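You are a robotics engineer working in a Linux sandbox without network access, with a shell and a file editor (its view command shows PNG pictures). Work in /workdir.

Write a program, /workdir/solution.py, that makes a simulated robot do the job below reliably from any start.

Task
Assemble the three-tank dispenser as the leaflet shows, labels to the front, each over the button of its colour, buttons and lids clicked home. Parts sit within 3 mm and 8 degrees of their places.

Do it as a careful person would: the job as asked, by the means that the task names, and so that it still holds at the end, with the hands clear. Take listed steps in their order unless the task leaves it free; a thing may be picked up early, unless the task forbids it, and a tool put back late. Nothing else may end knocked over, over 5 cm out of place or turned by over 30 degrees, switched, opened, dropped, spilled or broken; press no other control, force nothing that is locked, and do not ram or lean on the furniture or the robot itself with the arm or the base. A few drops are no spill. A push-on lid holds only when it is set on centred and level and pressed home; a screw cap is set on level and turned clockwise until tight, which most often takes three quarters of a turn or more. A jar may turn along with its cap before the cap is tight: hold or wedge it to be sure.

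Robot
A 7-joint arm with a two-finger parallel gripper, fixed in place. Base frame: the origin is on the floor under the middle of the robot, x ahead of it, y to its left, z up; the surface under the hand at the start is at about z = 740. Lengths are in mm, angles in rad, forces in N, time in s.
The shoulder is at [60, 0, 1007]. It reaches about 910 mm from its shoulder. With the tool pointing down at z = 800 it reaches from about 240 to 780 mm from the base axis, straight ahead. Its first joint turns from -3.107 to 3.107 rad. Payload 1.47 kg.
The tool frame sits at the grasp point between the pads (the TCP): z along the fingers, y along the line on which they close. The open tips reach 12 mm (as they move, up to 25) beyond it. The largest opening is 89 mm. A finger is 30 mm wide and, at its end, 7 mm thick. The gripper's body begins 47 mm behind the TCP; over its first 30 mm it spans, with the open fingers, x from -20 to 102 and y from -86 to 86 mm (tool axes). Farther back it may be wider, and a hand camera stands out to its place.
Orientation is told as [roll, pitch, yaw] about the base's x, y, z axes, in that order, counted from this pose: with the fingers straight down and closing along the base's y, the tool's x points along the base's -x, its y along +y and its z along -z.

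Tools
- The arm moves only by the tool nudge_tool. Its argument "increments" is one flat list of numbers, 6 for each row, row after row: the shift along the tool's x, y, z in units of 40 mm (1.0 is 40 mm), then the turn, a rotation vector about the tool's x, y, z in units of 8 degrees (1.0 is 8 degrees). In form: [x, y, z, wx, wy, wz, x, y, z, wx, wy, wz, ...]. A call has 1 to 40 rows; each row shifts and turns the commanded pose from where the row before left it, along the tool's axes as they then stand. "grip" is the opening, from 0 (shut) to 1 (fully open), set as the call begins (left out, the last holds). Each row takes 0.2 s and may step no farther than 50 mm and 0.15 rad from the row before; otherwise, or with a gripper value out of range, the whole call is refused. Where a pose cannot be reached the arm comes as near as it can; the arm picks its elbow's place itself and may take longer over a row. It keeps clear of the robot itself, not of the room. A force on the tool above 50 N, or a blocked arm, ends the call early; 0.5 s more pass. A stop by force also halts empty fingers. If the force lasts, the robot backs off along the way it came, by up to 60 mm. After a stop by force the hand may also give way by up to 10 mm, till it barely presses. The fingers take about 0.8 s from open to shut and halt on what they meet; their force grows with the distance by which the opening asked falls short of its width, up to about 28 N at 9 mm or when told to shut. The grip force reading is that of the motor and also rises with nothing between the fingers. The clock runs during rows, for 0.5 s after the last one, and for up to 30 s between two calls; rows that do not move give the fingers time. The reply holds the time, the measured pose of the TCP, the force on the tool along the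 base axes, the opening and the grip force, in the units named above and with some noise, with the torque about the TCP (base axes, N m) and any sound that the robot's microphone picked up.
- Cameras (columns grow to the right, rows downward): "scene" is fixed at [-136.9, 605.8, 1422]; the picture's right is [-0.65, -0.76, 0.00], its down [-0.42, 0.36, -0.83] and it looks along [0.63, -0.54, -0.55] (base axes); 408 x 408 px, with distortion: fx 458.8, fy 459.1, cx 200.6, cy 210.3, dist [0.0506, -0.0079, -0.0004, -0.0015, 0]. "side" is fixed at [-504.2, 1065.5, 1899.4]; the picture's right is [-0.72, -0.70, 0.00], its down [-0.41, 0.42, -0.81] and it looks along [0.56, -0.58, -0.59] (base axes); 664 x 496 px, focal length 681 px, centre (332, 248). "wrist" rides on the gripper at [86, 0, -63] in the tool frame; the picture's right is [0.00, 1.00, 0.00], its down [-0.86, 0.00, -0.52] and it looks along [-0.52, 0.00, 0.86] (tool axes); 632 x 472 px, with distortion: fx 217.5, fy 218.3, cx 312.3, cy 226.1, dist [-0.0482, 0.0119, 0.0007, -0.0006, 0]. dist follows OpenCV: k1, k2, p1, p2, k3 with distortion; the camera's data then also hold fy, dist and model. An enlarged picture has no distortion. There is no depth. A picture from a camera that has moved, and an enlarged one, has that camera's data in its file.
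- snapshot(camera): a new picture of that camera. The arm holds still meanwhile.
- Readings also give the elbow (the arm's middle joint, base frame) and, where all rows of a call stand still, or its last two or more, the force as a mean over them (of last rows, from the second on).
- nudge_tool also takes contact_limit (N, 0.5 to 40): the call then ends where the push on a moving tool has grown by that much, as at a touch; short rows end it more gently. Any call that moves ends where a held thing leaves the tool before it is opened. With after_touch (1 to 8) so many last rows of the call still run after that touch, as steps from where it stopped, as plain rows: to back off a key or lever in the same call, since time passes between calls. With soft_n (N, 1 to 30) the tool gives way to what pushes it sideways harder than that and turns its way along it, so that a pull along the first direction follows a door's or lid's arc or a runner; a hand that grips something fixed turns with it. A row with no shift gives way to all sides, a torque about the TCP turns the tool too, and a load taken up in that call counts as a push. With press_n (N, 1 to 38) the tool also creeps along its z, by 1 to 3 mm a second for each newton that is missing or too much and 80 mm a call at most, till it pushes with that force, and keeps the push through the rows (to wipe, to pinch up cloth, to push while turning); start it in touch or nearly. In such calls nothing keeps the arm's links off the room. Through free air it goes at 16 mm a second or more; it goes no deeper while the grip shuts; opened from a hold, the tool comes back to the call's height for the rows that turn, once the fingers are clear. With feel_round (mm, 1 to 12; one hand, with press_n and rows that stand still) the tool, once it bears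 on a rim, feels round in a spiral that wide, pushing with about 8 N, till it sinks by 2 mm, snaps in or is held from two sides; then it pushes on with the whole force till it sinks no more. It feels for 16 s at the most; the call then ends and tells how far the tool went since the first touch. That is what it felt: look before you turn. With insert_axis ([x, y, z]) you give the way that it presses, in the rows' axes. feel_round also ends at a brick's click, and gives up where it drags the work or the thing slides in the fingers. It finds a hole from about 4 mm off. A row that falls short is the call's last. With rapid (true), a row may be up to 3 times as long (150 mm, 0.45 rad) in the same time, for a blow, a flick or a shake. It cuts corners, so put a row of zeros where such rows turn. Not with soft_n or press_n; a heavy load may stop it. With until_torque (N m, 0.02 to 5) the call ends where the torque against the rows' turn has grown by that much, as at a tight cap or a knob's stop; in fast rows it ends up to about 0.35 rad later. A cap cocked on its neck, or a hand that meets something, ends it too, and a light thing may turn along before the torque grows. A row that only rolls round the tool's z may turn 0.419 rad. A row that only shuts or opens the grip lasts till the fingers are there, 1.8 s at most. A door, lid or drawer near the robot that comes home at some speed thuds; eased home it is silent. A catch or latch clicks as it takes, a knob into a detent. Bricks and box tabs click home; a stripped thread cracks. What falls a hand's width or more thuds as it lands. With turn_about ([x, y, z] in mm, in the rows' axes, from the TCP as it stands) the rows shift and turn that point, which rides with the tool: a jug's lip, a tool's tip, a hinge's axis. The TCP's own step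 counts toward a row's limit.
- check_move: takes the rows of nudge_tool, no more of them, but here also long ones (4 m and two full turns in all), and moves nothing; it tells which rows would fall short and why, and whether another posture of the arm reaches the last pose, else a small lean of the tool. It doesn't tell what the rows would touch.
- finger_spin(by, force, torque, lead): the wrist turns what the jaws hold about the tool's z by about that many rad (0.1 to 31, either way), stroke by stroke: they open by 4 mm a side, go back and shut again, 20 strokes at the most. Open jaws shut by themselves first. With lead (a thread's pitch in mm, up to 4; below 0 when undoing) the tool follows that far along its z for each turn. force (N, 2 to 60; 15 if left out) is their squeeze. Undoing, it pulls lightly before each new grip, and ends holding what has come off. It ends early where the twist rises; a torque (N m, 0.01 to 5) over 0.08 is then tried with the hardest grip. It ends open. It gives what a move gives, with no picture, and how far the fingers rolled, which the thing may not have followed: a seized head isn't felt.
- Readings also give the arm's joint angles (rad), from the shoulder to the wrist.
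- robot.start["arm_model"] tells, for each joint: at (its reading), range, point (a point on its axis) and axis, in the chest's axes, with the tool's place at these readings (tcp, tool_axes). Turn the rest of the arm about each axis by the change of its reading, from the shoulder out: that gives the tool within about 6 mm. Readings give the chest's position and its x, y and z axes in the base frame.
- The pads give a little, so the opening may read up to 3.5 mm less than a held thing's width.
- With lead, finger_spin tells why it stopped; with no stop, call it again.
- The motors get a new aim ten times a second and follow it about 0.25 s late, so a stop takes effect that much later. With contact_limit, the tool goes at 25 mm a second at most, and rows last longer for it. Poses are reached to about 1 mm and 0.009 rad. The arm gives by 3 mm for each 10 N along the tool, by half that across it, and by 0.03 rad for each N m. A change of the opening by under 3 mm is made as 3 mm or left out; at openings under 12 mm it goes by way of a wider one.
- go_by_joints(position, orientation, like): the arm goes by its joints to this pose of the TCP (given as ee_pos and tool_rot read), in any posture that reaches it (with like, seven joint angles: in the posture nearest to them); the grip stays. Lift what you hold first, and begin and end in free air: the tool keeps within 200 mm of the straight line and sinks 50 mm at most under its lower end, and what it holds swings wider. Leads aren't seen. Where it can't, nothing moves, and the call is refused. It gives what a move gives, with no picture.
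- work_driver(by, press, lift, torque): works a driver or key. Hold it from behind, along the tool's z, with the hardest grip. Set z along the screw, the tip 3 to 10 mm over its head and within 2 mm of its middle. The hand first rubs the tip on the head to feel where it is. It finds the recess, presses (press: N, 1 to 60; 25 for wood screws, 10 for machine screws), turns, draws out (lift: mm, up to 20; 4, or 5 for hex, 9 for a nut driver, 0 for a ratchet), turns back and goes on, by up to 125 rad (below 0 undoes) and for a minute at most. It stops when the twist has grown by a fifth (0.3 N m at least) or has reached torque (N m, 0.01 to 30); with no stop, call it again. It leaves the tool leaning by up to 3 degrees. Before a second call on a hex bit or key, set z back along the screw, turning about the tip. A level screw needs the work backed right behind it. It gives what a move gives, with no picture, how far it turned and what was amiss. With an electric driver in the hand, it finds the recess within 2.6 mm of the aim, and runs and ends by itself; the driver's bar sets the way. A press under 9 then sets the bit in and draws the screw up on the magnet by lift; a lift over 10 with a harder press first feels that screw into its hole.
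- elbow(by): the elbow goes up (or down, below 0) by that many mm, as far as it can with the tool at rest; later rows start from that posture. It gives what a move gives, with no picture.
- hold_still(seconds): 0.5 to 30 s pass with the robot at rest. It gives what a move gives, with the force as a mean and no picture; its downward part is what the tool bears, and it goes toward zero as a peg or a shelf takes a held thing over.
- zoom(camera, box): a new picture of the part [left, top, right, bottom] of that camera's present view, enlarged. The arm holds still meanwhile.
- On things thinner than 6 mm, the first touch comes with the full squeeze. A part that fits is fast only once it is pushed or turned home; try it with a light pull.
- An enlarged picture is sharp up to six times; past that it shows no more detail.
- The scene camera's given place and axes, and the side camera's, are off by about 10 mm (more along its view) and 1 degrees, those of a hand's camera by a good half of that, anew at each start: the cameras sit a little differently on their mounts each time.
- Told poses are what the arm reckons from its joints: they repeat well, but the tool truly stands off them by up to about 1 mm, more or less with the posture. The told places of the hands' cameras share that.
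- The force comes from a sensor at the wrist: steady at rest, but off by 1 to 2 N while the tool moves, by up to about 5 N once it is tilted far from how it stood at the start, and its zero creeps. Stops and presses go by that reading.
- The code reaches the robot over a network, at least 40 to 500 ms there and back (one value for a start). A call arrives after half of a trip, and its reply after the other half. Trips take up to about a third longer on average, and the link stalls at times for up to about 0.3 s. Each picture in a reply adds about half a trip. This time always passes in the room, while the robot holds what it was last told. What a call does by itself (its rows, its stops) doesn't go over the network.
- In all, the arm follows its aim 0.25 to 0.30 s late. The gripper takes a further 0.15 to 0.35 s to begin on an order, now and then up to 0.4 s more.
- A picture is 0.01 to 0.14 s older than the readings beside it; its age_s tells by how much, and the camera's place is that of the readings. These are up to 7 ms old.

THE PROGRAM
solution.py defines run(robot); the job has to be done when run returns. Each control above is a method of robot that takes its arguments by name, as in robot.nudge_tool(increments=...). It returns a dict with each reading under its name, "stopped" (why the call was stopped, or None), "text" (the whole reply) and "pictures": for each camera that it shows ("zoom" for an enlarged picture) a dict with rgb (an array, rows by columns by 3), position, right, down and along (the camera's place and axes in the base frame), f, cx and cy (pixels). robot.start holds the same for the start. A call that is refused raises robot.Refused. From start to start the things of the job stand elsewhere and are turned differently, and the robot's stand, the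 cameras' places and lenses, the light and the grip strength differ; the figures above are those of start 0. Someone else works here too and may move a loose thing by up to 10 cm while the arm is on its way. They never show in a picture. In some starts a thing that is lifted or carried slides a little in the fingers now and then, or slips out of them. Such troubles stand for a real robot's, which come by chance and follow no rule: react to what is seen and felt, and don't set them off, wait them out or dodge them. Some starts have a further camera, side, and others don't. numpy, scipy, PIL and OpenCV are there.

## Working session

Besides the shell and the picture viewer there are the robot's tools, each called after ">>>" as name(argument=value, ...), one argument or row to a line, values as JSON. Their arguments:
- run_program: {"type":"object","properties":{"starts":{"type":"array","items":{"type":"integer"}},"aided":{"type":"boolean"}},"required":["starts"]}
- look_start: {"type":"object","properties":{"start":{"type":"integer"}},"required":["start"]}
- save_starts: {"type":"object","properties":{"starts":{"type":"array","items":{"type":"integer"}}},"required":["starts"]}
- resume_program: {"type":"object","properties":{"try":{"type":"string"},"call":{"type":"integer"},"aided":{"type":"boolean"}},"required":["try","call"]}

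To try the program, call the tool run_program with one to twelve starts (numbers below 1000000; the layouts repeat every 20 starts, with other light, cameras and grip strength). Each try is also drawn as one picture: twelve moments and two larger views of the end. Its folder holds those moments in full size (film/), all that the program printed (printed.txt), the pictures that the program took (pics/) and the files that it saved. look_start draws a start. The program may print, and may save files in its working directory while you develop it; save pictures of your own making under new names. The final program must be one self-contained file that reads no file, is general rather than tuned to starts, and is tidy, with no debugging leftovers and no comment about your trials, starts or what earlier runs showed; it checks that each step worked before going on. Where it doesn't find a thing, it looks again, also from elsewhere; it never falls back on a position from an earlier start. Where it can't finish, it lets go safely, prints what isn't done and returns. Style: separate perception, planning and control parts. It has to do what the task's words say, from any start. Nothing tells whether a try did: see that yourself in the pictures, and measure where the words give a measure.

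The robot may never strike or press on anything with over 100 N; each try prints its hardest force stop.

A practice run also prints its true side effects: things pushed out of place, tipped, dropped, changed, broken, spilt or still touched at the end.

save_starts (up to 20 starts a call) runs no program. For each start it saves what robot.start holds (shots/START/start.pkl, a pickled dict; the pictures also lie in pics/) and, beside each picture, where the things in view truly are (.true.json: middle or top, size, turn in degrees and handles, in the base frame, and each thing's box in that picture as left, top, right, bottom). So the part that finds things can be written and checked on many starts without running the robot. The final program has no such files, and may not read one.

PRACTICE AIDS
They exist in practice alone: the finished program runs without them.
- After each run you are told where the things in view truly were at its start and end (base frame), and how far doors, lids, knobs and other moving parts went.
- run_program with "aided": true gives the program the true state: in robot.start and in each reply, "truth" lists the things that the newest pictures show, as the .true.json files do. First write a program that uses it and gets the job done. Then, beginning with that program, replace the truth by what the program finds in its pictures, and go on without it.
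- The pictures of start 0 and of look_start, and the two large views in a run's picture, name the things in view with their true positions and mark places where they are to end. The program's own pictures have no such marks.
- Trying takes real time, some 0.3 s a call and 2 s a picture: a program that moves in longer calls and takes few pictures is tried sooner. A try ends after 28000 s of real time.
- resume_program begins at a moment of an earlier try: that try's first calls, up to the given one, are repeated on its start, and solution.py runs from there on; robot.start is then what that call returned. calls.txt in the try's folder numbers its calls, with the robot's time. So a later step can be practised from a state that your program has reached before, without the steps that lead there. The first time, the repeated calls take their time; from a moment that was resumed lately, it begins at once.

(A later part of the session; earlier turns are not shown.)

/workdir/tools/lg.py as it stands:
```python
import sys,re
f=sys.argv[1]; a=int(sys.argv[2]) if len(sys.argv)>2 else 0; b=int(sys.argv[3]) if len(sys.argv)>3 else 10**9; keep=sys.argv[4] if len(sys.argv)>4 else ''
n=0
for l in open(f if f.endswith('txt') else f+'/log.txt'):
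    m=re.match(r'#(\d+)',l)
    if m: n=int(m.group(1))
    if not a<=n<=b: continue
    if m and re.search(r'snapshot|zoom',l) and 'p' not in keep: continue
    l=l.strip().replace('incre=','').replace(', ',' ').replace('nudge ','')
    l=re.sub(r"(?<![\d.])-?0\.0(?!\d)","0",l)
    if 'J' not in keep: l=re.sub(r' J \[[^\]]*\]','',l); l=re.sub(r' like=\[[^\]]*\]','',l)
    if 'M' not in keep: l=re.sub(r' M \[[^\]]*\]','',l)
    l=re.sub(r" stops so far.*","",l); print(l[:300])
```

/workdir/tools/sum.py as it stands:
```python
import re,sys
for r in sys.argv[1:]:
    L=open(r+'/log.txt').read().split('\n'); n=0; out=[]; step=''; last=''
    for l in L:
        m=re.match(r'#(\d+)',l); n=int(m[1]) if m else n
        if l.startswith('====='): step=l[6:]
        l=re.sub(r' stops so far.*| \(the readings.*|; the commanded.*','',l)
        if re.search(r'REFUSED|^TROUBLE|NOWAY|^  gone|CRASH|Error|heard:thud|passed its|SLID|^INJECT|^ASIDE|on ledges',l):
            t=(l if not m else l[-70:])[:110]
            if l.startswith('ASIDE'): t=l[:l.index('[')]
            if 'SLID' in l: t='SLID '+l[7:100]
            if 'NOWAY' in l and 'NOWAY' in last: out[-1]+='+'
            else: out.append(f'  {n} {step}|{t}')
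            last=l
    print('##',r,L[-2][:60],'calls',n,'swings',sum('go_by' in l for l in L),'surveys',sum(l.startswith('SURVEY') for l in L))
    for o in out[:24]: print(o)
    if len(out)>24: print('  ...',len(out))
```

>>> run_program(
  starts=[9,12,13,14,15,16],
  aided=true,
)

```text
start 9: the program ran to its end; ended at 1050 s after 691 calls; force stops 0; side effects: none; picture: runs/024_start9/film.png
truly, at the start (base frame, mm): drip tray middle [530.0, 338.0, 752.0], turned 85.0 degrees; valve middle [764.0, -1.0, 770.0], turned -168.0 degrees; seal ring middle [507.0, 31.0, 744.0], turned 121.0 degrees; green label tank middle [585.0, 163.0, 785.0], turned -91.0 degrees; valve middle [628.0, -205.0, 770.0], turned -150.0 degrees; seal ring middle [735.0, 126.0, 744.0], turned 165.0 degrees; yellow label tank middle [667.0, 208.0, 785.0], turned 69.0 degrees; valve middle [518.0, -477.0, 770.0], turned -65.0 degrees; seal ring middle [775.0, 285.0, 744.0], turned 179.0 degrees; pink label tank middle [680.0, 439.0, 785.0], turned 87.0 degrees; green push button middle [474.0, -258.0, 753.0], turned -89.0 degrees; tank lid middle [520.0, -107.0, 752.0], turned -79.0 degrees; yellow push button middle [442.0, -333.0, 753.0], turned -75.0 degrees; tank lid middle [552.0, -275.0, 752.0], turned -97.0 degrees; pink push button middle [471.0, -210.0, 753.0], turned -80.0 degrees; tank lid middle [546.0, -398.0, 752.0], turned -46.0 degrees
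truly, at the end (base frame, mm): drip tray middle [616.0, -4.0, 757.0], turned -90.0 degrees; valve middle [650.0, -86.0, 838.0], turned 79.0 degrees; seal ring middle [650.0, 75.0, 854.0], turned 151.0 degrees; green label tank middle [651.0, 75.0, 903.0], turned -90.0 degrees; valve middle [650.0, 75.0, 838.0], turned -97.0 degrees; seal ring middle [650.0, -6.0, 854.0], turned -180.0 degrees; yellow label tank middle [650.0, -6.0, 903.0], turned -90.0 degrees; valve middle [650.0, -6.0, 838.0], turned -52.0 degrees; seal ring middle [650.0, -86.0, 854.0], turned 180.0 degrees; pink label tank middle [651.0, -86.0, 903.0], turned -90.0 degrees; green push button middle [610.0, 75.0, 824.0], turned -90.0 degrees; tank lid middle [651.0, 75.0, 954.0], turned 90.0 degrees; yellow push button middle [610.0, -5.0, 824.0], turned -90.0 degrees; tank lid middle [650.0, -6.0, 954.0], turned -90.0 degrees; pink push button middle [610.0, -85.0, 824.0], turned -90.0 degrees; tank lid middle [651.0, -86.0, 954.0], turned -90.0 degrees
The dispenser is assembled.

start 12: the program ran to its end; ended at 1512 s after 914 calls; force stops 0; side effects: none; picture: runs/024_start12/film.png
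truly, at the start (base frame, mm): drip tray middle [463.0, 167.0, 752.0], turned -92.0 degrees; valve middle [699.0, -180.0, 770.0], turned 148.0 degrees; seal ring middle [471.0, -193.0, 744.0], turned 100.0 degrees; green label tank middle [597.0, 206.0, 785.0], turned -93.0 degrees; valve middle [455.0, -257.0, 770.0], turned -26.0 degrees; seal ring middle [633.0, 110.0, 744.0], turned 23.0 degrees; yellow label tank middle [646.0, 29.0, 785.0], turned -108.0 degrees; valve middle [429.0, -623.0, 770.0], turned -117.0 degrees; seal ring middle [461.0, -6.0, 744.0], turned 45.0 degrees; pink label tank middle [578.0, 330.0, 785.0], turned -118.0 degrees; green push button middle [413.0, -419.0, 753.0], turned -86.0 degrees; tank lid middle [553.0, -359.0, 752.0], turned -124.0 degrees; yellow push button middle [400.0, -529.0, 753.0], turned -100.0 degrees; tank lid middle [504.0, -454.0, 752.0], turned -100.0 degrees; pink push button middle [396.0, -306.0, 753.0], turned -110.0 degrees; tank lid middle [486.0, -549.0, 752.0], turned -116.0 degrees
truly, at the end (base frame, mm): drip tray middle [566.0, -156.0, 757.0], turned -90.0 degrees; valve middle [600.0, -235.0, 838.0], turned 101.0 degrees; seal ring middle [600.0, -156.0, 854.0], turned 84.0 degrees; green label tank middle [601.0, -76.0, 903.0], turned -90.0 degrees; valve middle [600.0, -75.0, 838.0], turned 52.0 degrees; seal ring middle [601.0, -236.0, 854.0], turned -67.0 degrees; yellow label tank middle [601.0, -156.0, 903.0], turned -90.0 degrees; valve middle [600.0, -156.0, 838.0], turned -83.0 degrees; seal ring middle [601.0, -75.0, 854.0], turned 16.0 degrees; pink label tank middle [601.0, -236.0, 903.0], turned -90.0 degrees; green push button middle [560.0, -75.0, 824.0], turned -90.0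 degrees; tank lid middle [601.0, -236.0, 954.0], turned 180.0 degrees; yellow push button middle [560.0, -155.0, 824.0], turned 89.0 degrees; tank lid middle [601.0, -76.0, 954.0], turned -90.0 degrees; pink push button middle [560.0, -235.0, 824.0], turned -90.0 degrees; tank lid middle [601.0, -156.0, 954.0], turned -90.0 degrees
The dispenser is assembled.

start 13: the program ran to its end; ended at 1031 s after 657 calls; force stops 0; side effects: none; picture: runs/024_start13/film.png
truly, at the start (base frame, mm): drip tray middle [499.0, 163.0, 752.0], turned -100.0 degrees; valve middle [387.0, -193.0, 770.0], turned 114.0 degrees; seal ring middle [711.0, -94.0, 744.0], turned -170.0 degrees; green label tank middle [721.0, 154.0, 785.0], turned -106.0 degrees; valve middle [468.0, -157.0, 770.0], turned -88.0 degrees; seal ring middle [644.0, 202.0, 744.0], turned 111.0 degrees; yellow label tank middle [629.0, 125.0, 785.0], turned -91.0 degrees; valve middle [504.0, -596.0, 770.0], turned 141.0 degrees; seal ring middle [556.0, 321.0, 744.0], turned 69.0 degrees; pink label tank middle [650.0, 287.0, 785.0], turned 8.0 degrees; green push button middle [412.0, -394.0, 753.0], turned -83.0 degrees; tank lid middle [486.0, -305.0, 752.0], turned -101.0 degrees; yellow push button middle [385.0, -462.0, 753.0], turned -86.0 degrees; tank lid middle [480.0, -411.0, 752.0], turned -87.0 degrees; pink push button middle [449.0, -219.0, 753.0], turned -62.0 degrees; tank lid middle [456.0, -511.0, 752.0], turned -72.0 degrees
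truly, at the end (base frame, mm): drip tray middle [566.0, -105.0, 757.0], turned -90.0 degrees; valve middle [600.0, -105.0, 838.0], turned 117.0 degrees; seal ring middle [600.0, -185.0, 854.0], turned 72.0 degrees; green label tank middle [601.0, -25.0, 903.0], turned -91.0 degrees; valve middle [600.0, -25.0, 838.0], turned -79.0 degrees; seal ring middle [600.0, -105.0, 854.0], turned 7.0 degrees; yellow label tank middle [601.0, -105.0, 903.0], turned -91.0 degrees; valve middle [600.0, -185.0, 838.0], turned 148.0 degrees; seal ring middle [600.0, -24.0, 854.0], turned -36.0 degrees; pink label tank middle [601.0, -185.0, 903.0], turned -90.0 degrees; green push button middle [560.0, -25.0, 824.0], turned -90.0 degrees; tank lid middle [601.0, -105.0, 954.0], turned -91.0 degrees; yellow push button middle [560.0, -105.0, 824.0], turned -90.0 degrees; tank lid middle [601.0, -25.0, 954.0], turned -91.0 degrees; pink push button middle [560.0, -185.0, 824.0], turned -90.0 degrees; tank lid middle [601.0, -185.0, 954.0], turned -90.0 degrees
The dispenser is assembled.

start 14: the program ran to its end; ended at 1215 s after 766 calls; force stops 0; side effects: none; picture: runs/024_start14/film.png
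truly, at the start (base frame, mm): drip tray middle [439.0, 266.0, 752.0], turned -67.0 degrees; valve middle [468.0, -483.0, 770.0], turned 45.0 degrees; seal ring middle [710.0, -39.0, 744.0], turned -158.0 degrees; green label tank middle [730.0, 153.0, 785.0], turned -85.0 degrees; valve middle [395.0, -451.0, 770.0], turned 146.0 degrees; seal ring middle [444.0, 103.0, 744.0], turned -12.0 degrees; yellow label tank middle [653.0, 198.0, 785.0], turned -29.0 degrees; valve middle [469.0, -15.0, 770.0], turned 119.0 degrees; seal ring middle [582.0, 183.0, 744.0], turned -168.0 degrees; pink label tank middle [619.0, 366.0, 785.0], turned -18.0 degrees; green push button middle [398.0, -271.0, 753.0], turned -102.0 degrees; tank lid middle [436.0, -137.0, 752.0], turned 93.0 degrees; yellow push button middle [407.0, -390.0, 753.0], turned -103.0 degrees; tank lid middle [482.0, -210.0, 752.0], turned -79.0 degrees; pink push button middle [404.0, -225.0, 753.0], turned -96.0 degrees; tank lid middle [494.0, -318.0, 752.0], turned 81.0 degrees
truly, at the end (base frame, mm): drip tray middle [566.0, -6.0, 757.0], turned -90.0 degrees; valve middle [600.0, -86.0, 838.0], turned 3.0 degrees; seal ring middle [601.0, -85.0, 854.0], turned 76.0 degrees; green label tank middle [601.0, 75.0, 903.0], turned -90.0 degrees; valve middle [601.0, 75.0, 838.0], turned -123.0 degrees; seal ring middle [601.0, 75.0, 854.0], turned 5.0 degrees; yellow label tank middle [600.0, -6.0, 903.0], turned -92.0 degrees; valve middle [600.0, -6.0, 838.0], turned 101.0 degrees; seal ring middle [600.0, -6.0, 854.0], turned 144.0 degrees; pink label tank middle [601.0, -86.0, 903.0], turned -90.0 degrees; green push button middle [560.0, 75.0, 824.0], turned -90.0 degrees; tank lid middle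 [600.0, -6.0, 954.0], turned 88.0 degrees; yellow push button middle [560.0, -5.0, 824.0], turned -90.0 degrees; tank lid middle [601.0, 75.0, 954.0], turned 0.0 degrees; pink push button middle [560.0, -85.0, 824.0], turned -90.0 degrees; tank lid middle [601.0, -86.0, 954.0], turned 0.0 degrees
The dispenser is assembled.

start 15: the program ran to its end; ended at 1591 s after 992 calls; force stops 0; side effects: none; picture: runs/024_start15/film.png
truly, at the start (base frame, mm): drip tray middle [552.0, 206.0, 752.0], turned 91.0 degrees; valve middle [631.0, -384.0, 770.0], turned -135.0 degrees; seal ring middle [776.0, 131.0, 744.0], turned -36.0 degrees; green label tank middle [692.0, 181.0, 785.0], turned -80.0 degrees; valve middle [707.0, -71.0, 770.0], turned 44.0 degrees; seal ring middle [532.0, 386.0, 744.0], turned -135.0 degrees; yellow label tank middle [756.0, 42.0, 785.0], turned -126.0 degrees; valve middle [455.0, -548.0, 770.0], turned 64.0 degrees; seal ring middle [779.0, -173.0, 744.0], turned 47.0 degrees; pink label tank middle [763.0, 245.0, 785.0], turned -92.0 degrees; green push button middle [559.0, -400.0, 753.0], turned -103.0 degrees; tank lid middle [461.0, -248.0, 752.0], turned -96.0 degrees; yellow push button middle [555.0, -486.0, 753.0], turned -99.0 degrees; tank lid middle [641.0, -299.0, 752.0], turned -61.0 degrees; pink push button middle [506.0, -342.0, 753.0], turned -59.0 degrees; tank lid middle [622.0, -522.0, 752.0], turned -11.0 degrees
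truly, at the end (base frame, mm): drip tray middle [616.0, -105.0, 757.0], turned -90.0 degrees; valve middle [650.0, -25.0, 838.0], turned -126.0 degrees; seal ring middle [650.0, -105.0, 854.0], turned -67.0 degrees; green label tank middle [651.0, -26.0, 903.0], turned -90.0 degrees; valve middle [650.0, -185.0, 838.0], turned -130.0 degrees; seal ring middle [651.0, -26.0, 854.0], turned 150.0 degrees; yellow label tank middle [651.0, -105.0, 903.0], turned -90.0 degrees; valve middle [650.0, -105.0, 838.0], turned 79.0 degrees; seal ring middle [650.0, -185.0, 854.0], turned 107.0 degrees; pink label tank middle [651.0, -185.0, 903.0], turned -90.0 degrees; green push button middle [610.0, -25.0, 824.0], turned -90.0 degrees; tank lid middle [651.0, -26.0, 954.0], turned -90.0 degrees; yellow push button middle [610.0, -105.0, 824.0], turned -90.0 degrees; tank lid middle [651.0, -105.0, 954.0], turned -90.0 degrees; pink push button middle [610.0, -185.0, 824.0], turned -90.0 degrees; tank lid middle [651.0, -185.0, 954.0], turned 0.0 degrees
The dispenser is assembled.

start 16: the program ran to its end; ended at 1267 s after 699 calls; force stops 0; side effects: none; picture: runs/024_start16/film.png
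truly, at the start (base frame, mm): drip tray middle [389.0, 219.0, 752.0], turned 75.0 degrees; valve middle [400.0, -70.0, 770.0], turned 39.0 degrees; seal ring middle [641.0, -99.0, 744.0], turned 151.0 degrees; green label tank middle [588.0, 210.0, 785.0], turned -75.0 degrees; valve middle [644.0, -189.0, 770.0], turned -55.0 degrees; seal ring middle [598.0, -10.0, 744.0], turned 151.0 degrees; yellow label tank middle [627.0, 91.0, 785.0], turned -94.0 degrees; valve middle [492.0, -401.0, 770.0], turned -118.0 degrees; seal ring middle [624.0, 292.0, 744.0], turned -103.0 degrees; pink label tank middle [552.0, 296.0, 785.0], turned 130.0 degrees; green push button middle [384.0, -431.0, 753.0], turned -87.0 degrees; tank lid middle [355.0, -190.0, 752.0], turned 21.0 degrees; yellow push button middle [309.0, -424.0, 753.0], turned -85.0 degrees; tank lid middle [388.0, -362.0, 752.0], turned -117.0 degrees; pink push button middle [387.0, -263.0, 753.0], turned -80.0 degrees; tank lid middle [344.0, -534.0, 752.0], turned 16.0 degrees
truly, at the end (base frame, mm): drip tray middle [466.0, -106.0, 757.0], turned -90.0 degrees; valve middle [500.0, -25.0, 838.0], turned -101.0 degrees; seal ring middle [499.0, -185.0, 854.0], turned 92.0 degrees; green label tank middle [500.0, -24.0, 903.0], turned -90.0 degrees; valve middle [500.0, -185.0, 838.0], turned -11.0 degrees; seal ring middle [499.0, -106.0, 854.0], turned -120.0 degrees; yellow label tank middle [500.0, -105.0, 903.0], turned -90.0 degrees; valve middle [500.0, -106.0, 838.0], turned -124.0 degrees; seal ring middle [500.0, -25.0, 854.0], turned -135.0 degrees; pink label tank middle [500.0, -185.0, 903.0], turned -90.0 degrees; green push button middle [460.0, -25.0, 824.0], turned -90.0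 degrees; tank lid middle [500.0, -24.0, 954.0], turned 90.0 degrees; yellow push button middle [460.0, -105.0, 824.0], turned -90.0 degrees; tank lid middle [500.0, -185.0, 954.0], turned -90.0 degrees; pink push button middle [460.0, -185.0, 824.0], turned -90.0 degrees; tank lid middle [500.0, -105.0, 954.0], turned 0.0 degrees
The dispenser is assembled.
```

```bash
cd /workdir && python3 tools/sum.py runs/024_start{9,12,13,14,15,16} | cut -c1-150; ls runs/024_start12/film
```

```text
## runs/024_start9 END real 915 cpu 66 calls 691 swings 9 surveys 2
  62 tray 1|ASIDE lid 0 
  115 button 0|ASIDE button 0 
  492 tank 2|TROUBLE tank 2 it can't be told how the tank lies in the fingers
  493 tank 2|ASIDE tank 0 
  496 tank 2|SLID 0.6 207 [-0.49  1.06 -1.14 -0.1   0.11  0.01] | slid 0.68 199 [-0.56 -6.87  3.16 -6.56  0.18 
## runs/024_start12 END real 1248 cpu 118 calls 914 swings 14 surveys 5
  69 tray 1|ASIDE valve 0 
  160 button 1|TROUBLE button 1 stopped in row 30: the held thing left the tool
  386 valve 2|TROUBLE valve 2 the valve is no longer where it was
  435 valve 2|TROUBLE valve 2 the valve is no longer where it was
  598 ring 2|SLID 0.25 153 [ 0.05  0.09 -0.47  0.05  5.38 -0.01] | slid 0.66 188 [ -6.99   0.74 -19.46   0.13  
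  603 ring 2|SLID 0.23 223 [ 2.1   0.29  1.09  0.05 -3.05  0.  ] | slid 0.79 277 [ -4.93   1.08 -17.57   0.29  
  608 ring 2|SLID 0.16 304 [-1.41 -0.1  -0.5   0.    2.26 -0.02] | slid 0.81 288 [ -4.2    0.36 -15.22   0.11  
  612 ring 2|TROUBLE ring 2 the ring doesn't go in
  613 ring 2|ASIDE ring 0 
## runs/024_start13 END real 874 cpu 71 calls 657 swings 11 surveys 2
  53 tray 1|TROUBLE tray 1 the valve is no longer where it was
  99 tray 1|ASIDE valve 0 
  121 tray 1|ASIDE button 0 
## runs/024_start14 END real 1069 cpu 66 calls 766 swings 18 surveys 2
  62 tray 1|ASIDE valve 0 
  123 button 0|ASIDE button 0 
  244 valve 0|SLID 0.52 102 [-4.93  0.1   0.65  0.13  4.61  0.01] | slid 0.87 99 [-0.98 -0.01 -5.81 -0.02 -0.01 
  626 lid 1|TROUBLE lid 1 the lid doesn't go in
  627 lid 1|ASIDE lid 0 
## runs/024_start15 END real 1370 cpu 253 calls 992 swings 10 surveys 10
  58 tray 1|TROUBLE tray 1 the tray is no longer where it was
  103 tray 1|TROUBLE tray 1 the tray is no longer where it was
  149 tray 1|TROUBLE tray 1 the tray is no longer where it was
  195 tray 1|TROUBLE tray 1 the tray is no longer where it was
  241 tray 1|TROUBLE tray 1 the tray is no longer where it was
  287 tray 1|TROUBLE tray 1 the tray is no longer where it was
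  333 tray 1|TROUBLE tray 1 the tray is no longer where it was
  379 tray 1|TROUBLE tray 1 the tray is no longer where it was
  422 button 0|TROUBLE button 0 the button is no longer where it was
  926 lid 2|SLID 0.61 201 [ 3.54 -0.05  0.81  0.01 -8.8  -0.1 ] | slid 0.87 200 [ 1.57  0.02  0.11  0.    1.41
## runs/024_start16 END real 1037 cpu 75 calls 699 swings 14 surveys 2
  69 tray 1|TROUBLE tray 1 the lid is no longer where it was
  126 tray 1|ASIDE lid 0 
  144 tray 1|ASIDE valve 0 
  414 ring 1|  NOWAY [ 499.46 -105.5   909.9 ]
  414 ring 1|TROUBLE ring 1 there is no clear way
  416 ring 1|ASIDE ring 0 
00_0s.png
01_50s.png
02_103s.png
03_170s.png
04_246s.png
05_368s.png
06_504s.png
07_699s.png
08_911s.png
09_1131s.png
10_1327s.png
11_1512s.png
```

```bash
cd /workdir && python3 tools/lg.py runs/024_start15 50 104 p | grep -v "^#.*zoom \[\(6\|310\) 57\|^#[0-9]* \[\|go_by" | cut -c1-260; python3 tools/lg.py runs/024_start15 414 423 p | grep -v "^#.*zoom \[\(6\|310\) 57\|^#[0-9]* \[\|go_by" | cut -c1-260; grep -n "CAL" runs/024_start15/log.txt
```

```text
#53 snapshot  T green label tank [692.0 181.0 785.0] rel [88.8 27.8 95.1] yaw -80.0 tilt 0
#55 zoom [145 158 456 390] T drip tray [552.0 206.0 752.0] rel [-50.4 0.6 61.3] yaw 91.0 tilt 0
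seen (0.88 1.0 0.57 0.01) [-0.61  1.34 -0.   -0.   -0.    0.21]
#58 zoom [106 179 488 465] T drip tray [552.0 206.0 752.0] rel [-50.8 -1.0 16.3] yaw 91.0 tilt 0
seen (0.88 1.0 0.57 0.01) [0. 0. 0. 0. 0. 0.]
TROUBLE tray 1 the tray is no longer where it was
===== tray 1
SURVEY [('tray' 0 538.0 206.0 0.67) ('tank' 0 756.0 42.0 0.77) ('tank' 0 764.0 245.0 0.72) ('tank' 0 693.0 181.0 0.7) ('lid' 0 623.0 -522.0 0.87) ('lid' 0 642.0 -299.0 0.81) ('lid' 0 461.0 -248.0 0.79) ('valve' 0 456.0 -548.0 0.82) ('valve' 0 709.0 -72.0 0.78)
hole 0 []
hole 180 [0.12 0.06 0.04 0.01 0.38 0.29]
tank 0 0.4499684838607753
hole 0 []
hole 180 [0.01 0.16 0.08 0.03 0.02 0.25]
tank 0 -1.0132567502811134
hole 0 []
hole 180 [0.1 0.06 0.25 0.06 0.03]
tank 0 1.6432345458211788
PICK tray 0 [537.76 206.05 740.  ] cost 3.78 gap 28 [ 602.74  207.75  767.96    0.      0.   -178.51]
#96 snapshot  T green label tank [692.0 181.0 785.0] rel [88.6 27.7 95.6] yaw -80.0 tilt 0
#98 zoom [143 158 453 389] T drip tray [552.0 206.0 752.0] rel [-50.0 -1.0 62.0] yaw 91.0 tilt 0
seen (0.87 1.0 0.58 0.01) [-0.71  1.06 -0.   -0.   -0.   -0.5 ]
#103 zoom [107 180 488 464] T drip tray [552.0 206.0 752.0] rel [-51.5 -0.7 16.7] yaw 91.0 tilt 0
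seen (0.87 1.0 0.58 0.01) [0. 0. 0. 0. 0. 0.]
TROUBLE tray 1 the tray is no longer where it was
SURVEY [('tray' 0 537.0 206.0 0.74) ('tank' 0 756.0 42.0 0.79) ('tank' 0 693.0 181.0 0.75) ('tank' 0 764.0 244.0 0.72) ('lid' 0 622.0 -522.0 0.85) ('lid' 0 642.0 -299.0 0.77) ('lid' 0 461.0 -248.0 0.76) ('valve' 0 455.0 -549.0 0.84) ('valve' 0 709.0 -72.0 0.79
hole 0 []
hole 180 [0.11 0.06 0.12 0.03 0.16 0.18]
tank 0 0.45574527391617137
hole 0 []
hole 180 [0.08 0.02 0.35 0.1 0.02]
tank 0 1.6753592207232968
hole 0 []
hole 180 [0.01 0.08 0.06 0.01 0.03 0.26]
tank 0 -1.020672261002438
PICK button 0 [ 553.84 -398.73  740.  ] cost 0.1 gap 40 [ 547.   -397.24  767.85   -0.     -0.    -12.27]
#420 snapshot  T green push button [559.0 -400.0 753.0] rel [-12.6 -0.5 125.5] yaw -103.0 tilt 90
#422 zoom [243 211 355 294] T pink push button [506.0 -342.0 753.0] rel [51.7 45.2 60.1] yaw -59.0 tilt 90
seen (0.1 0 -0.23 0.04) [ 8.47 -8.81  0.   -0.    0.    8.83]
TROUBLE button 0 the button is no longer where it was
41:CAL [ 6.62  4.05  5.44  0.17  0.72 -0.05] [ 86.54   0.   -63.83] [ 649.95 -105.51  740.  ] -0.07251292490587849 [ 99.83  24.63 -56.29]
```

```bash
cd /workdir && f() { python3 tools/lg.py "$@" | grep -v "^#.*zoom \[\(6\|310\) 57\|go_by\|^hole\|^tank" | cut -c1-210; }; f runs/024_start12 378 387 p | grep -v "^#[0-9]* \["; f runs/024_start12 426 436 p | grep -v "^#[0-9]* \["; echo; f runs/024_start12 586 614 p
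```

```text
#381 snapshot  T valve [699.0 -180.0 770.0] rel [2.4 -1.2 109.9] yaw 148.0 tilt 0
#383 zoom [246 178 367 269] T valve [699.0 -180.0 770.0] rel [2.4 -1.3 82.9] yaw 148.0 tilt 0
seen (0.87 1.0 0.12 0.01) [-0.1  -0.12  0.   -0.    0.    0.  ]
#386 zoom [232 207 377 316] T valve [699.0 -180.0 770.0] rel [2.2 -1.0 38.0] yaw 148.0 tilt 0
seen (0.87 1.0 0.12 0.01) [0. 0. 0. 0. 0. 0.]
TROUBLE valve 2 the valve is no longer where it was
#426 zoom [223 167 391 293] T pink label tank [578.0 330.0 785.0] rel [-36.4 -3.5 135.7] yaw -118.0 tilt 0
PICK valve 0 [ 701.48 -179.32  740.  ] cost 1.62 gap 26 [ 703.77 -178.    809.76   -2.1     7.82   29.97]
#430 snapshot  T valve [699.0 -180.0 770.0] rel [-9.8 -0.9 109.9] yaw 148.0 tilt 0
#432 zoom [249 191 361 274] T valve [699.0 -180.0 770.0] rel [-5.7 -1.2 83.1] yaw 148.0 tilt 0
seen (0.84 1.0 0.06 0.01) [-1.19  0.47  0.   -0.   -0.    0.  ]
#435 zoom [239 215 369 312] T valve [699.0 -180.0 770.0] rel [-2.1 -0.6 40.5] yaw 148.0 tilt 0
seen (0.84 1.0 0.06 0.01) [0. 0. 0. 0. 0. 0.]
TROUBLE valve 2 the valve is no longer where it was

#587 [183.1 -139.4 -102.0 -0.2 0.4 57.0 40] -> 973.2 [515.8 -191.7 870.1] [-0.2 0.8 3.0] F [0.6 -0.2 -0.4] gap 28.5 24.4
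#588 [-82.9 -45.2 -41.1 0 0 3.4 9] -> 975.7 [600.2 -234.2 910.3] [-0.2 0.3 -0.4] F [0.5 -0.4 -0.5] gap 28.5 24.4
#589 zoom [224 203 383 321] T seal ring [599.0 -235.0 889.0] rel [1.1 -0.7 21.3] yaw -38.0 tilt 0
hold 0.78 152 [ 0.79  0.35 -0.8   0.01 -0.7   0.  ] | slid 0.76 151 [ 3.5   0.2  -3.34  0.01 -3.06  0.01]
seat 0.76 246 [ 0.19 -0.17  0.18  0.   -0.   -0.17]
#590 [0.5 -0.5 -1.0 0 0.7 0.2 1] -> 977.2 [599.3 -235.2 911.6] [-0.2 0.9 -0.4] F [0.3 0.1 0] gap 28.5 24.2
#591 [0 0 0 0 0 0 2] -> 978.4 [599.4 -235.0 911.4] [-0.2 0.9 -0.4] F [0.3 -0.06 -0.33] gap 28.5 23.7
#592 [-0.2 0 10.0 0 0 0 2] conta=6.0 -> 979.6 [599.6 -234.8 900.8] [-0.2 1.0 -0.4] F [0.5 0.1 -0.2] gap 28.5 23.9
#593 [-0.6 0.1 0.5 0 -0.1 0.1 1] -> 980.5 [599.6 -234.9 901.3] [-0.2 0.9 -0.4] F [0.2 0 -0.2] gap 28.5 23.9
#594 [-0.7 0.1 0.8 0 0 0.1 1] -> 981.5 [601.1 -234.9 900.0] [-0.2 0.9 -0.9] F [0.3 0.1 -0.2] gap 28.5 24.5
#595 [-0.4 0 27.0 0 0 0 11] conta=5.0 -> 983.5 [606.0 -234.8 897.0] [-0.4 0 -0.7] F [1.9 0.7 5.7] gap 35.9 8.1 stopped in row 6: the force on the tool changed by as much as was aske
felt [ -5.33   0.09 -20.01]
#596 [5.3 0 -3.0 -0.3 0.9 -0.2 1] -> 985.0 [595.8 -235.0 894.3] [0.2 2.0 -0.9] F [0.3 0.1 -0.5] gap 27.4 25.4
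#597 [0.2 0 -10.0 0 0 0 1] -> 985.9 [595.6 -234.8 905.1] [0.1 1.9 -0.9] F [0.4 -0.1 0] gap 27.4 25.8
#598 zoom [231 212 377 321] T seal ring [581.0 -235.0 909.0] rel [14.7 -0.4 -3.4] yaw -76.0 tilt 62
hold 0.25 153 [ 0.05  0.09 -0.47  0.05  5.38 -0.01] | slid 0.66 188 [ -6.99   0.74 -19.46   0.13   0.27  -0.02] SLID
seat 0.76 238 [-0.07 -0.1   0.17  0.   -0.   -0.06]
#599 [-6.4 -0.6 -19.6 0.1 -0.3 -0.1 2] -> 987.6 [602.3 -235.9 923.7] [-0.2 1.6 -0.4] F [0 0.1 -0.5] gap 27.4 25.4
#600 [0 0 0 0 0 0 2] -> 988.8 [602.5 -235.8 924.2] [-0.2 1.6 -0.4] F [0.25 0.05 -0.38] gap 27.4 25.6
#601 [-0.1 0 10.0 0 0 0 2] conta=6.0 -> 989.9 [602.6 -235.9 914.0] [-0.2 1.6 -0.4] F [0.6 -0.1 -0.4] gap 27.4 26.0
#602 [0.1 0 -10.0 0 0 0 1] -> 990.9 [602.1 -235.8 923.5] [-0.2 1.6 -0.4] F [0.4 0.1 -0.4] gap 27.4 25.6
#603 zoom [241 191 372 288] T seal ring [588.0 -236.0 928.0] rel [14.2 -0.3 -4.1] yaw -76.0 tilt 62
hold 0.23 223 [ 2.1   0.29  1.09  0.05 -3.05  0.  ] | slid 0.79 277 [ -4.93   1.08 -17.57   0.29  -0.57  -0.05] SLID
seat 0.74 334 [-0.13 -0.03 -0.04  0.    0.   -0.01]
#604 [-5.4 -0.7 -17.3 0.3 0.6 -0.1 1] -> 992.3 [608.5 -236.5 941.4] [-0.2 2.4 -0.5] F [0.1 0.1 -0.3] gap 27.4 25.3
#605 [0 0 0 0 0 0 2] -> 993.5 [608.6 -236.3 941.2] [-0.2 2.3 -0.4] F [0.16 -0.13 -0.41] gap 27.4 25.8
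#606 [-0.2 0.1 10.0 0 0 0 2] conta=6.0 -> 994.7 [608.7 -236.4 930.8] [-0.2 2.4 -0.4] F [0.3 0 -0.2] gap 27.4 25.6
#607 [0.2 -0.1 -10.0 0 0 0 1] -> 995.6 [608.2 -236.5 940.8] [-0.2 2.3 -0.5] F [0.2 -0.4 -0.3] gap 27.4 26.1
#608 zoom [249 176 368 265] T seal ring [594.0 -237.0 945.0] rel [14.4 -0.6 -3.6] yaw -76.0 tilt 63
hold 0.16 304 [-1.41 -0.1  -0.5   0.    2.26 -0.02] | slid 0.81 288 [ -4.2    0.36 -15.22   0.11   0.61  -0.03] SLID
seat 0.68 434 [-0.2  -0.12 -0.28 -0.    0.    0.07]
#609 [-3.1 -0.4 -15.2 0.1 -0.6 -0.1 1] -> 997.2 [612.1 -237.5 956.2] [-0.3 1.5 -0.5] F [0.3 0 -0.6] gap 27.4 25.3
#610 [0 0 0 0 0 0 2] -> 998.4 [612.3 -237.2 956.0] [-0.3 1.5 -0.5] F [0.4 -0.01 -0.36] gap 27.4 25.5
#611 [-0.1 0.1 10.0 0 0 0 2] conta=6.0 -> 999.5 [612.3 -236.3 946.2] [-0.3 1.6 -0.5] F [0.4 0 -0.2] gap 27.4 25.4
#612 [0.1 -0.1 -10.0 0 0 0 1] -> 1000.5 [611.9 -237.2 956.3] [-0.3 1.5 -0.5] F [0.3 -0.1 -0.6] gap 27.4 24.7
TROUBLE ring 2 the ring doesn't go in
#613 [0 0 0 0 0 0 2] -> 1001.7 [611.9 -237.1 956.4] [-0.3 1.5 -0.5] F [0.38 -0.19 -0.52] gap 27.4 25.4
ASIDE ring 0 [ 438.88 -245.09  740.  ] [ 453.59 -246.39  819.15   -0.65    0.57   -0.35]
```

```bash
cd /workdir && f() { python3 tools/lg.py "$@" | grep -v "^#.*zoom \[\(6\|310\) 57\|go_by\|^hole\|^tank" | cut -c1-230; }; f runs/024_start12 591 597 J; f runs/024_start12 613 622 p; echo; f runs/024_start14 596 626 p | grep -v "^#[0-9]* \[0 0 0 0 0 0 2" | head -60
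```

```text
#591 [0 0 0 0 0 0 2] -> 978.4 [599.4 -235.0 911.4] [-0.2 0.9 -0.4] F [0.3 -0.06 -0.33] gap 28.5 23.7 J [0.04 0.52 -0.57 1.58 0.29 1.14 2.56]
#592 [-0.2 0 10.0 0 0 0 2] conta=6.0 -> 979.6 [599.6 -234.8 900.8] [-0.2 1.0 -0.4] F [0.5 0.1 -0.2] gap 28.5 23.9 J [0.04 0.53 -0.56 1.6 0.3 1.12 2.56]
#593 [-0.6 0.1 0.5 0 -0.1 0.1 1] -> 980.5 [599.6 -234.9 901.3] [-0.2 0.9 -0.4] F [0.2 0 -0.2] gap 28.5 23.9 J [0.04 0.53 -0.56 1.6 0.3 1.12 2.56]
#594 [-0.7 0.1 0.8 0 0 0.1 1] -> 981.5 [601.1 -234.9 900.0] [-0.2 0.9 -0.9] F [0.3 0.1 -0.2] gap 28.5 24.5 J [0.04 0.54 -0.56 1.59 0.3 1.12 2.56]
#595 [-0.4 0 27.0 0 0 0 11] conta=5.0 -> 983.5 [606.0 -234.8 897.0] [-0.4 0 -0.7] F [1.9 0.7 5.7] gap 35.9 8.1 J [0.04 0.54 -0.56 1.6 0.31 1.09 2.56] stopped in row 6: the force on the tool changed by as much as was aske
felt [ -5.33   0.09 -20.01]
#596 [5.3 0 -3.0 -0.3 0.9 -0.2 1] -> 985.0 [595.8 -235.0 894.3] [0.2 2.0 -0.9] F [0.3 0.1 -0.5] gap 27.4 25.4 J [0.04 0.54 -0.56 1.6 0.3 1.12 2.56]
#597 [0.2 0 -10.0 0 0 0 1] -> 985.9 [595.6 -234.8 905.1] [0.1 1.9 -0.9] F [0.4 -0.1 0] gap 27.4 25.8 J [0.04 0.53 -0.57 1.59 0.29 1.15 2.56]
#613 [0 0 0 0 0 0 2] -> 1001.7 [611.9 -237.1 956.4] [-0.3 1.5 -0.5] F [0.38 -0.19 -0.52] gap 27.4 25.4
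ASIDE ring 0 [ 438.88 -245.09  740.  ] [ 453.59 -246.39  819.15   -0.65    0.57   -0.35]
#615 [161.5 -9.5 126.4 0 0 0.1 19] -> 1006.7 [446.6 -245.5 834.5] [-0.3 1.5 -0.4] F [0.4 0.1 -0.1] gap 27.4 25.2
#616 zoom [255 165 365 248] T seal ring [432.0 -246.0 839.0] rel [14.7 -0.6 -4.1] yaw -76.0 tilt 62
hold 0.01 308 [ 0.53  0.1  -0.1   0.03 -0.35 -0.  ] | slid 0.01 306 [-10.72  -0.03 -11.95  -0.    -0.04   0.  ]
#617 [-0.7 0.8 71.2 0 0 0 36] conta=3.0 -> 1015.2 [445.7 -246.5 766.1] [-0.3 1.5 -0.4] F [0.5 0.2 0.2] gap 27.8 25.7 stopped in row 36: the force on the tool changed by as much as was ask
#618 [0 0 0 0 0 0 1] grip=0.46 -> 1016.5 [445.7 -246.5 766.1] [-0.3 1.5 -0.4] F [0.32 0.02 -0.03] gap 41.1 0.1
#619 [2.9 -0.6 -113.2 0 0 0 6] -> 1018.5 [445.5 -246.4 879.7] [-0.3 1.4 -0.4] F [0.2 -0.2 0.1] gap 41.1 0
===== ring 2
#621 [272.7 13.3 -148.2 49.6 29.0 -171.4 28] -> 1025.1 [403.8 -559.1 1097.2] [0.2 30.7 179.8] F [-0.3 -1.0 -0.4] gap 41.1 0.1

#597 [-0.3 0 3.0 0 0 0 3] -> 951.7 [608.2 -5.6 983.3] [0.1 0.9 -0.8] F [1.6 2.16 11.26] gap 17.7 28.3
#598 [-0.5 0.3 1.2 0 0 0 3] -> 953.0 [609.0 -5.9 983.3] [0.1 0.9 -0.9] F [0.85 2.46 13.3] gap 17.7 27.7
#599 [-0.3 0.4 1.0 0 0 0 3] -> 954.3 [609.1 -6.0 983.3] [0.1 0.9 -0.9] F [0.83 2.34 13.5] gap 17.7 28.4
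#600 [-0.3 0.4 1.0 0 0 0 3] -> 955.6 [609.1 -5.8 983.2] [0 0.8 -0.9] F [0.47 1.72 15.18] gap 17.7 27.3
#601 [-0.3 0.2 3.0 0 0 0 3] -> 956.9 [609.5 -5.9 983.1] [0 0.8 -0.9] F [-1.36 1.95 20.41] gap 17.7 28.1
#602 [0.1 0.3 3.0 0 0 0 3] -> 958.2 [609.9 -5.9 983.0] [0.1 0.8 -0.9] F [-3.09 2.27 25.64] gap 17.7 27.3
#603 [0.4 0.3 3.0 0 0 0 3] -> 959.5 [609.7 -5.8 982.9] [0 0.7 -0.9] F [-3.77 1.69 30.14] gap 17.7 28.1
#604 [0.6 0.2 3.0 0 0 0 3] -> 960.8 [609.8 -5.9 982.9] [0 0.6 -0.9] F [-5.12 2.06 35.09] gap 17.7 28.7
#605 [0.9 0.3 2.6 0 0 0 3] -> 962.1 [609.2 -6.1 982.8] [0 0.2 -0.9] F [-3.72 1.74 38.6] gap 17.7 27.8
#606 [0.6 0.2 1.0 0 0 0 3] -> 963.4 [609.1 -6.1 982.7] [0 0.2 -0.9] F [-3.69 1.69 38.72] gap 17.7 27.8
#607 [0.6 0.2 1.0 0 0 0 3] -> 964.7 [609.0 -6.1 982.7] [0 0.1 -0.9] F [-3.72 1.76 40.39] gap 17.7 27.9
#608 [0.6 0.2 1.0 0 0 0 3] -> 966.0 [608.4 -6.0 982.7] [0 -0.2 -0.8] F [-2.91 1.48 41.87] gap 17.7 28.3
#609 [-2.4 -3.2 -18.2 0.1 -1.2 0.1 3] -> 967.3 [608.2 -6.2 983.1] [0.1 -0.1 -1.2] F [0.19 1.74 16.29] gap 17.7 28.3
#610 [-0.4 -0.8 -4.0 -0.1 -0.2 0.3 3] -> 968.5 [608.0 -6.5 983.4] [0 -0.1 -1.2] F [0.68 1.56 9.99] gap 17.7 27.8
#611 [0.1 -0.4 -1.0 0.1 0 0.1 3] -> 969.9 [607.7 -7.1 983.1] [0.1 -0.1 -1.2] F [1.01 1.79 8.19] gap 17.7 28.3
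#612 [-0.4 0.3 -2.1 0 0 0 3] -> 971.2 [607.6 -7.2 983.3] [0 0.1 -1.2] F [0.95 1.43 5.62] gap 17.7 28.3
#613 [-0.4 0.2 -1.4 0 0 0 3] -> 972.5 [607.2 -6.7 983.5] [-0.2 0.3 -1.2] F [0.61 0.63 4.16] gap 17.7 28.0
#614 [-0.3 0 -1.1 0 0 0 3] -> 973.8 [607.1 -7.2 983.9] [-0.2 0.5 -1.2] F [0.38 0.7 2.56] gap 17.7 28.0
driven: short 5.2 force 42.0 clicks 0 side [-5.82  2.59 -5.19]
#615 [7.8 1.1 -3.0 0.3 2.9 -1.2 1] -> 974.7 [599.4 -5.9 986.4] [-1.0 3.6 -0.5] F [-0.3 0.7 0.5] gap 17.7 28.1
#616 [0.5 0 -10.0 0 0 0 1] -> 975.6 [599.1 -5.6 995.5] [-0.9 3.6 -0.5] F [-0.1 0.3 0] gap 17.7 27.7
#617 zoom [222 200 386 322] T tank lid [598.0 -7.0 970.0] rel [-0.5 -1.0 25.5] yaw 89.0 tilt 1
hold 0.95 212 [ 0.12  0.    0.17 -0.02 -0.52 -0.07] | slid 0.93 209 [ 0.08  0.01  0.19 -0.03 -0.44 -0.05]
seat 0.64 145 [-1.64  0.06  0.24 -0.   -0.   -1.22]
#618 [1.4 -1.1 0.4 -0.1 0.5 1.2 1] -> 977.0 [598.2 -6.4 995.6] [-0.8 4.0 -1.5] F [-0.4 0.3 0] gap 17.7 28.1
#620 [-0.6 0 10.0 0 0 0 2] conta=6.0 -> 979.2 [598.1 -6.4 985.8] [-0.8 4.0 -1.4] F [-0.5 0.3 0.1] gap 17.7 27.6
#621 [0.6 0 -10.0 0 0 0 1] -> 980.0 [598.0 -6.9 996.1] [-0.8 4.0 -1.5] F [-0.5 0.3 0.2] gap 17.7 28.0
#622 zoom [222 200 386 322] T tank lid [597.0 -8.0 971.0] rel [-0.8 -0.8 25.1] yaw 88.0 tilt 1
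hold 0.95 213 [-0.29 -0.03  0.13 -0.02  0.38 -0.15] | slid 0.92 211 [-0.34 -0.03  0.   -0.03  0.78 -0.18]
seat 0.64 145 [-1.59  0.15  0.2  -0.    0.   -1.22]
#623 [-0.1 0.1 0.2 0 -0.4 -0.1 1] -> 981.4 [597.9 -7.0 995.9] [-0.8 4.0 -1.5] F [-0.5 0.5 -0.1] gap 17.7 27.7
#625 [-0.5 0 10.0 0 0 0 2] conta=6.0 -> 983.6 [598.1 -6.9 985.7] [-0.9 3.6 -1.5] F [-0.2 0.6 0] gap 17.7 28.0
#626 [0.5 0 -10.0 0 0 0 1] -> 984.5 [598.4 -6.1 994.7] [-0.9 3.7 -1.5] F [-0.4 0.4 0.2] gap 17.7 28.5
TROUBLE lid 1 the lid doesn't go in
```

```bash
cd /workdir && grep -ho "stopped[^\"]*commanded[^\"]*" runs/02*/log.txt runs/0*/printed.txt | cut -c1-400 | sed 's/[0-9.]\+/N/g' | sort | uniq -c | sort -rn | head -5; grep -h "commanded" -r runs/00*/ --include=*.txt | cut -c1-600 | head -3; f() { python3 tools/lg.py "$@" | grep -v "^#.*zoom \[\(6\|310\) 57\|go_by\|^hole\|^tank" | cut -c1-230; }; f runs/024_start14 572 597 p
```

```text
      5 stopped in row N: the held thing left the tool; the commanded pose is now the measured one
      3 stopped in row N: the held thing left the tool; the commanded pose is
      2 stopped in row N: the held thing left the tool; the commanded pose is  stops so far:N, the hardest at N N
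      2 stopped in row N: the force on the tool passed its limit at N N (the readings are from after the stop); the commanded pose is now the measured one
      1 stopped in row N: the arm was blocked; the commanded pose is now the measured one
#572 [0 0.1 16.0 0 0 0 7] conta=5.0 -> 906.5 [603.1 -4.9 984.2] [-0.2 -0.2 -0.4] F [-0.2 0.5 1.2] gap 17.7 27.9 stopped in row 6: the force on the tool changed by as much as was aske
felt [-0.82  0.21 -6.64]
#573 [-0.1 0 3.0 0 0 0 3] -> 907.8 [603.2 -4.9 984.1] [-0.1 -0.1 -0.4] F [0.2 0.73 4.39] gap 17.7 28.0
#574 [-0.1 0 3.0 0 0 0 3] -> 909.1 [604.6 -5.2 983.5] [-0.1 -0.5 -0.3] F [0.9 1.11 8.28] gap 17.7 27.4
#575 [-0.3 0.1 2.6 0 0 0 3] -> 910.4 [605.0 -4.6 983.1] [-0.2 -0.8 -0.3] F [1.11 1.14 11.6] gap 17.7 27.7
#576 [-0.3 0.1 1.1 0 0 0 3] -> 911.7 [605.8 -5.0 983.1] [-0.2 -0.7 -0.3] F [0.25 1.1 13.39] gap 17.7 28.7
#577 [-0.2 0.1 1.0 0 0 0 3] -> 913.0 [605.8 -5.0 983.0] [-0.2 -0.7 -0.3] F [0.28 1.03 15.11] gap 17.7 27.9
#578 [-1.4 -0.3 -7.6 0 -0.4 -0.1 3] -> 914.3 [605.4 -4.5 983.5] [-0.5 -0.4 -0.3] F [0.16 1.03 3.92] gap 17.7 28.1
#579 [-0.2 0.1 -1.0 0 0 0 3] -> 915.6 [605.4 -4.6 983.5] [-0.5 -0.4 -0.3] F [0.16 0.95 3.62] gap 17.7 27.5
driven: short 5.9 force 15.1 clicks 0 side [-3.12 -0.09 -5.94]
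#580 [3.3 0.1 -7.5 0.1 0.8 0 1] -> 916.5 [601.4 -4.7 988.8] [-0.2 0.6 -0.3] F [-0.5 0.6 -0.2] gap 17.7 27.9
#581 [0 0 -10.0 0 0 0 1] -> 917.3 [601.3 -4.1 999.0] [-0.2 0.5 -0.3] F [-0.3 0.5 -0.3] gap 17.7 28.0
#582 zoom [221 197 388 321] T tank lid [602.0 -5.0 974.0] rel [-0.9 -0.8 25.0] yaw 90.0 tilt 4
hold 0.91 207 [ 1.65 -0.02 -0.36 -0.03 -2.58  0.12] | slid 0.9 207 [ 1.58 -0.02 -0.52 -0.03 -2.06  0.11]
seat 0.75 115 [0.02 1.12 0.41 0.   0.   0.08]
#583 [1.0 0.1 -1.2 0 2.6 -0.3 1] -> 918.7 [600.8 -4.6 1000.3] [-0.6 3.3 0.2] F [-0.4 0.4 -0.4] gap 17.7 27.9
#584 [0 0 0 0 0 0 2] -> 919.8 [600.7 -4.6 1000.6] [-0.5 3.3 0.2] F [-0.57 0.52 -0.16] gap 17.7 28.2
#585 [-0.5 0 10.0 0 0 0 2] conta=6.0 -> 920.9 [600.5 -4.6 990.8] [-0.5 3.3 0.2] F [-0.3 0.3 0] gap 17.7 27.6
#586 [-0.5 0 0 -0.2 -0.3 0.1 1] -> 921.7 [600.8 -4.2 990.4] [-0.1 3.2 0.2] F [-0.8 0.4 0] gap 17.7 28.8
#587 [-0.3 -0.2 -0.2 0.1 -0.2 0.1 1] -> 922.6 [600.7 -4.3 990.7] [-0.1 2.6 0.2] F [-0.6 0.6 -0.1] gap 17.7 28.1
#588 [-0.3 -0.2 0 0.1 0.1 0.1 1] -> 923.5 [601.9 -4.7 990.4] [-0.6 2.8 -0.3] F [-0.5 0.6 -0.2] gap 17.7 28.1
#589 [-0.7 0.1 16.0 0 0 0 7] conta=5.0 -> 925.3 [602.2 -4.2 985.2] [-0.6 2.7 -0.3] F [-0.3 0.6 1.4] gap 17.7 27.9 stopped in row 6: the force on the tool changed by as much as was aske
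felt [-0.92 -0.41 -6.49]
#590 [-0.2 0 3.0 0 0 0 3] -> 926.6 [602.4 -4.6 984.9] [-0.5 2.3 -0.3] F [0.27 0.93 5.04] gap 17.7 27.6
#591 [-0.3 0.1 3.0 0 0 0 3] -> 927.9 [603.8 -4.7 984.6] [-0.5 2.0 -0.3] F [0.89 0.91 8.89] gap 17.7 28.3
#592 [-0.4 0.1 2.2 0 0 0 3] -> 929.2 [604.6 -4.6 984.2] [-0.5 1.7 -0.3] F [1.02 0.78 12.1] gap 17.7 28.0
#593 [-0.4 0.1 1.0 0 0 0 3] -> 930.5 [605.1 -4.9 984.1] [-0.4 1.6 -0.2] F [0.88 1.62 14.03] gap 17.7 28.0
#594 [-1.3 -0.8 -6.6 -0.1 -0.9 0 3] -> 931.8 [604.7 -5.7 984.3] [-0.1 1.8 -0.2] F [-0.07 1.09 4.07] gap 17.7 27.8
#595 [-0.1 0.1 -1.1 0 0 0 3] -> 933.1 [604.2 -5.6 984.4] [-0.2 1.9 -0.2] F [-0.1 0.79 2.91] gap 17.7 28.0
driven: short 5.7 force 14.2 clicks 0 side [-2.92  0.99 -5.69]
#596 [0 0 0 0 0 0 2] press=10 feel_=4 inser=[-0.03 0.01 1.0] -> 950.4 [607.5 -5.1 983.8] [0.2 1.3 -0.7] F [0.75 0.65 7.74] gap 17.7 27.7  the tool went since the first touch:[2.1 0.6 -0.3]
#597 [-0.3 0 3.0 0 0 0 3] -> 951.7 [608.2 -5.6 983.3] [0.1 0.9 -0.8] F [1.6 2.16 11.26] gap 17.7 28.3
```

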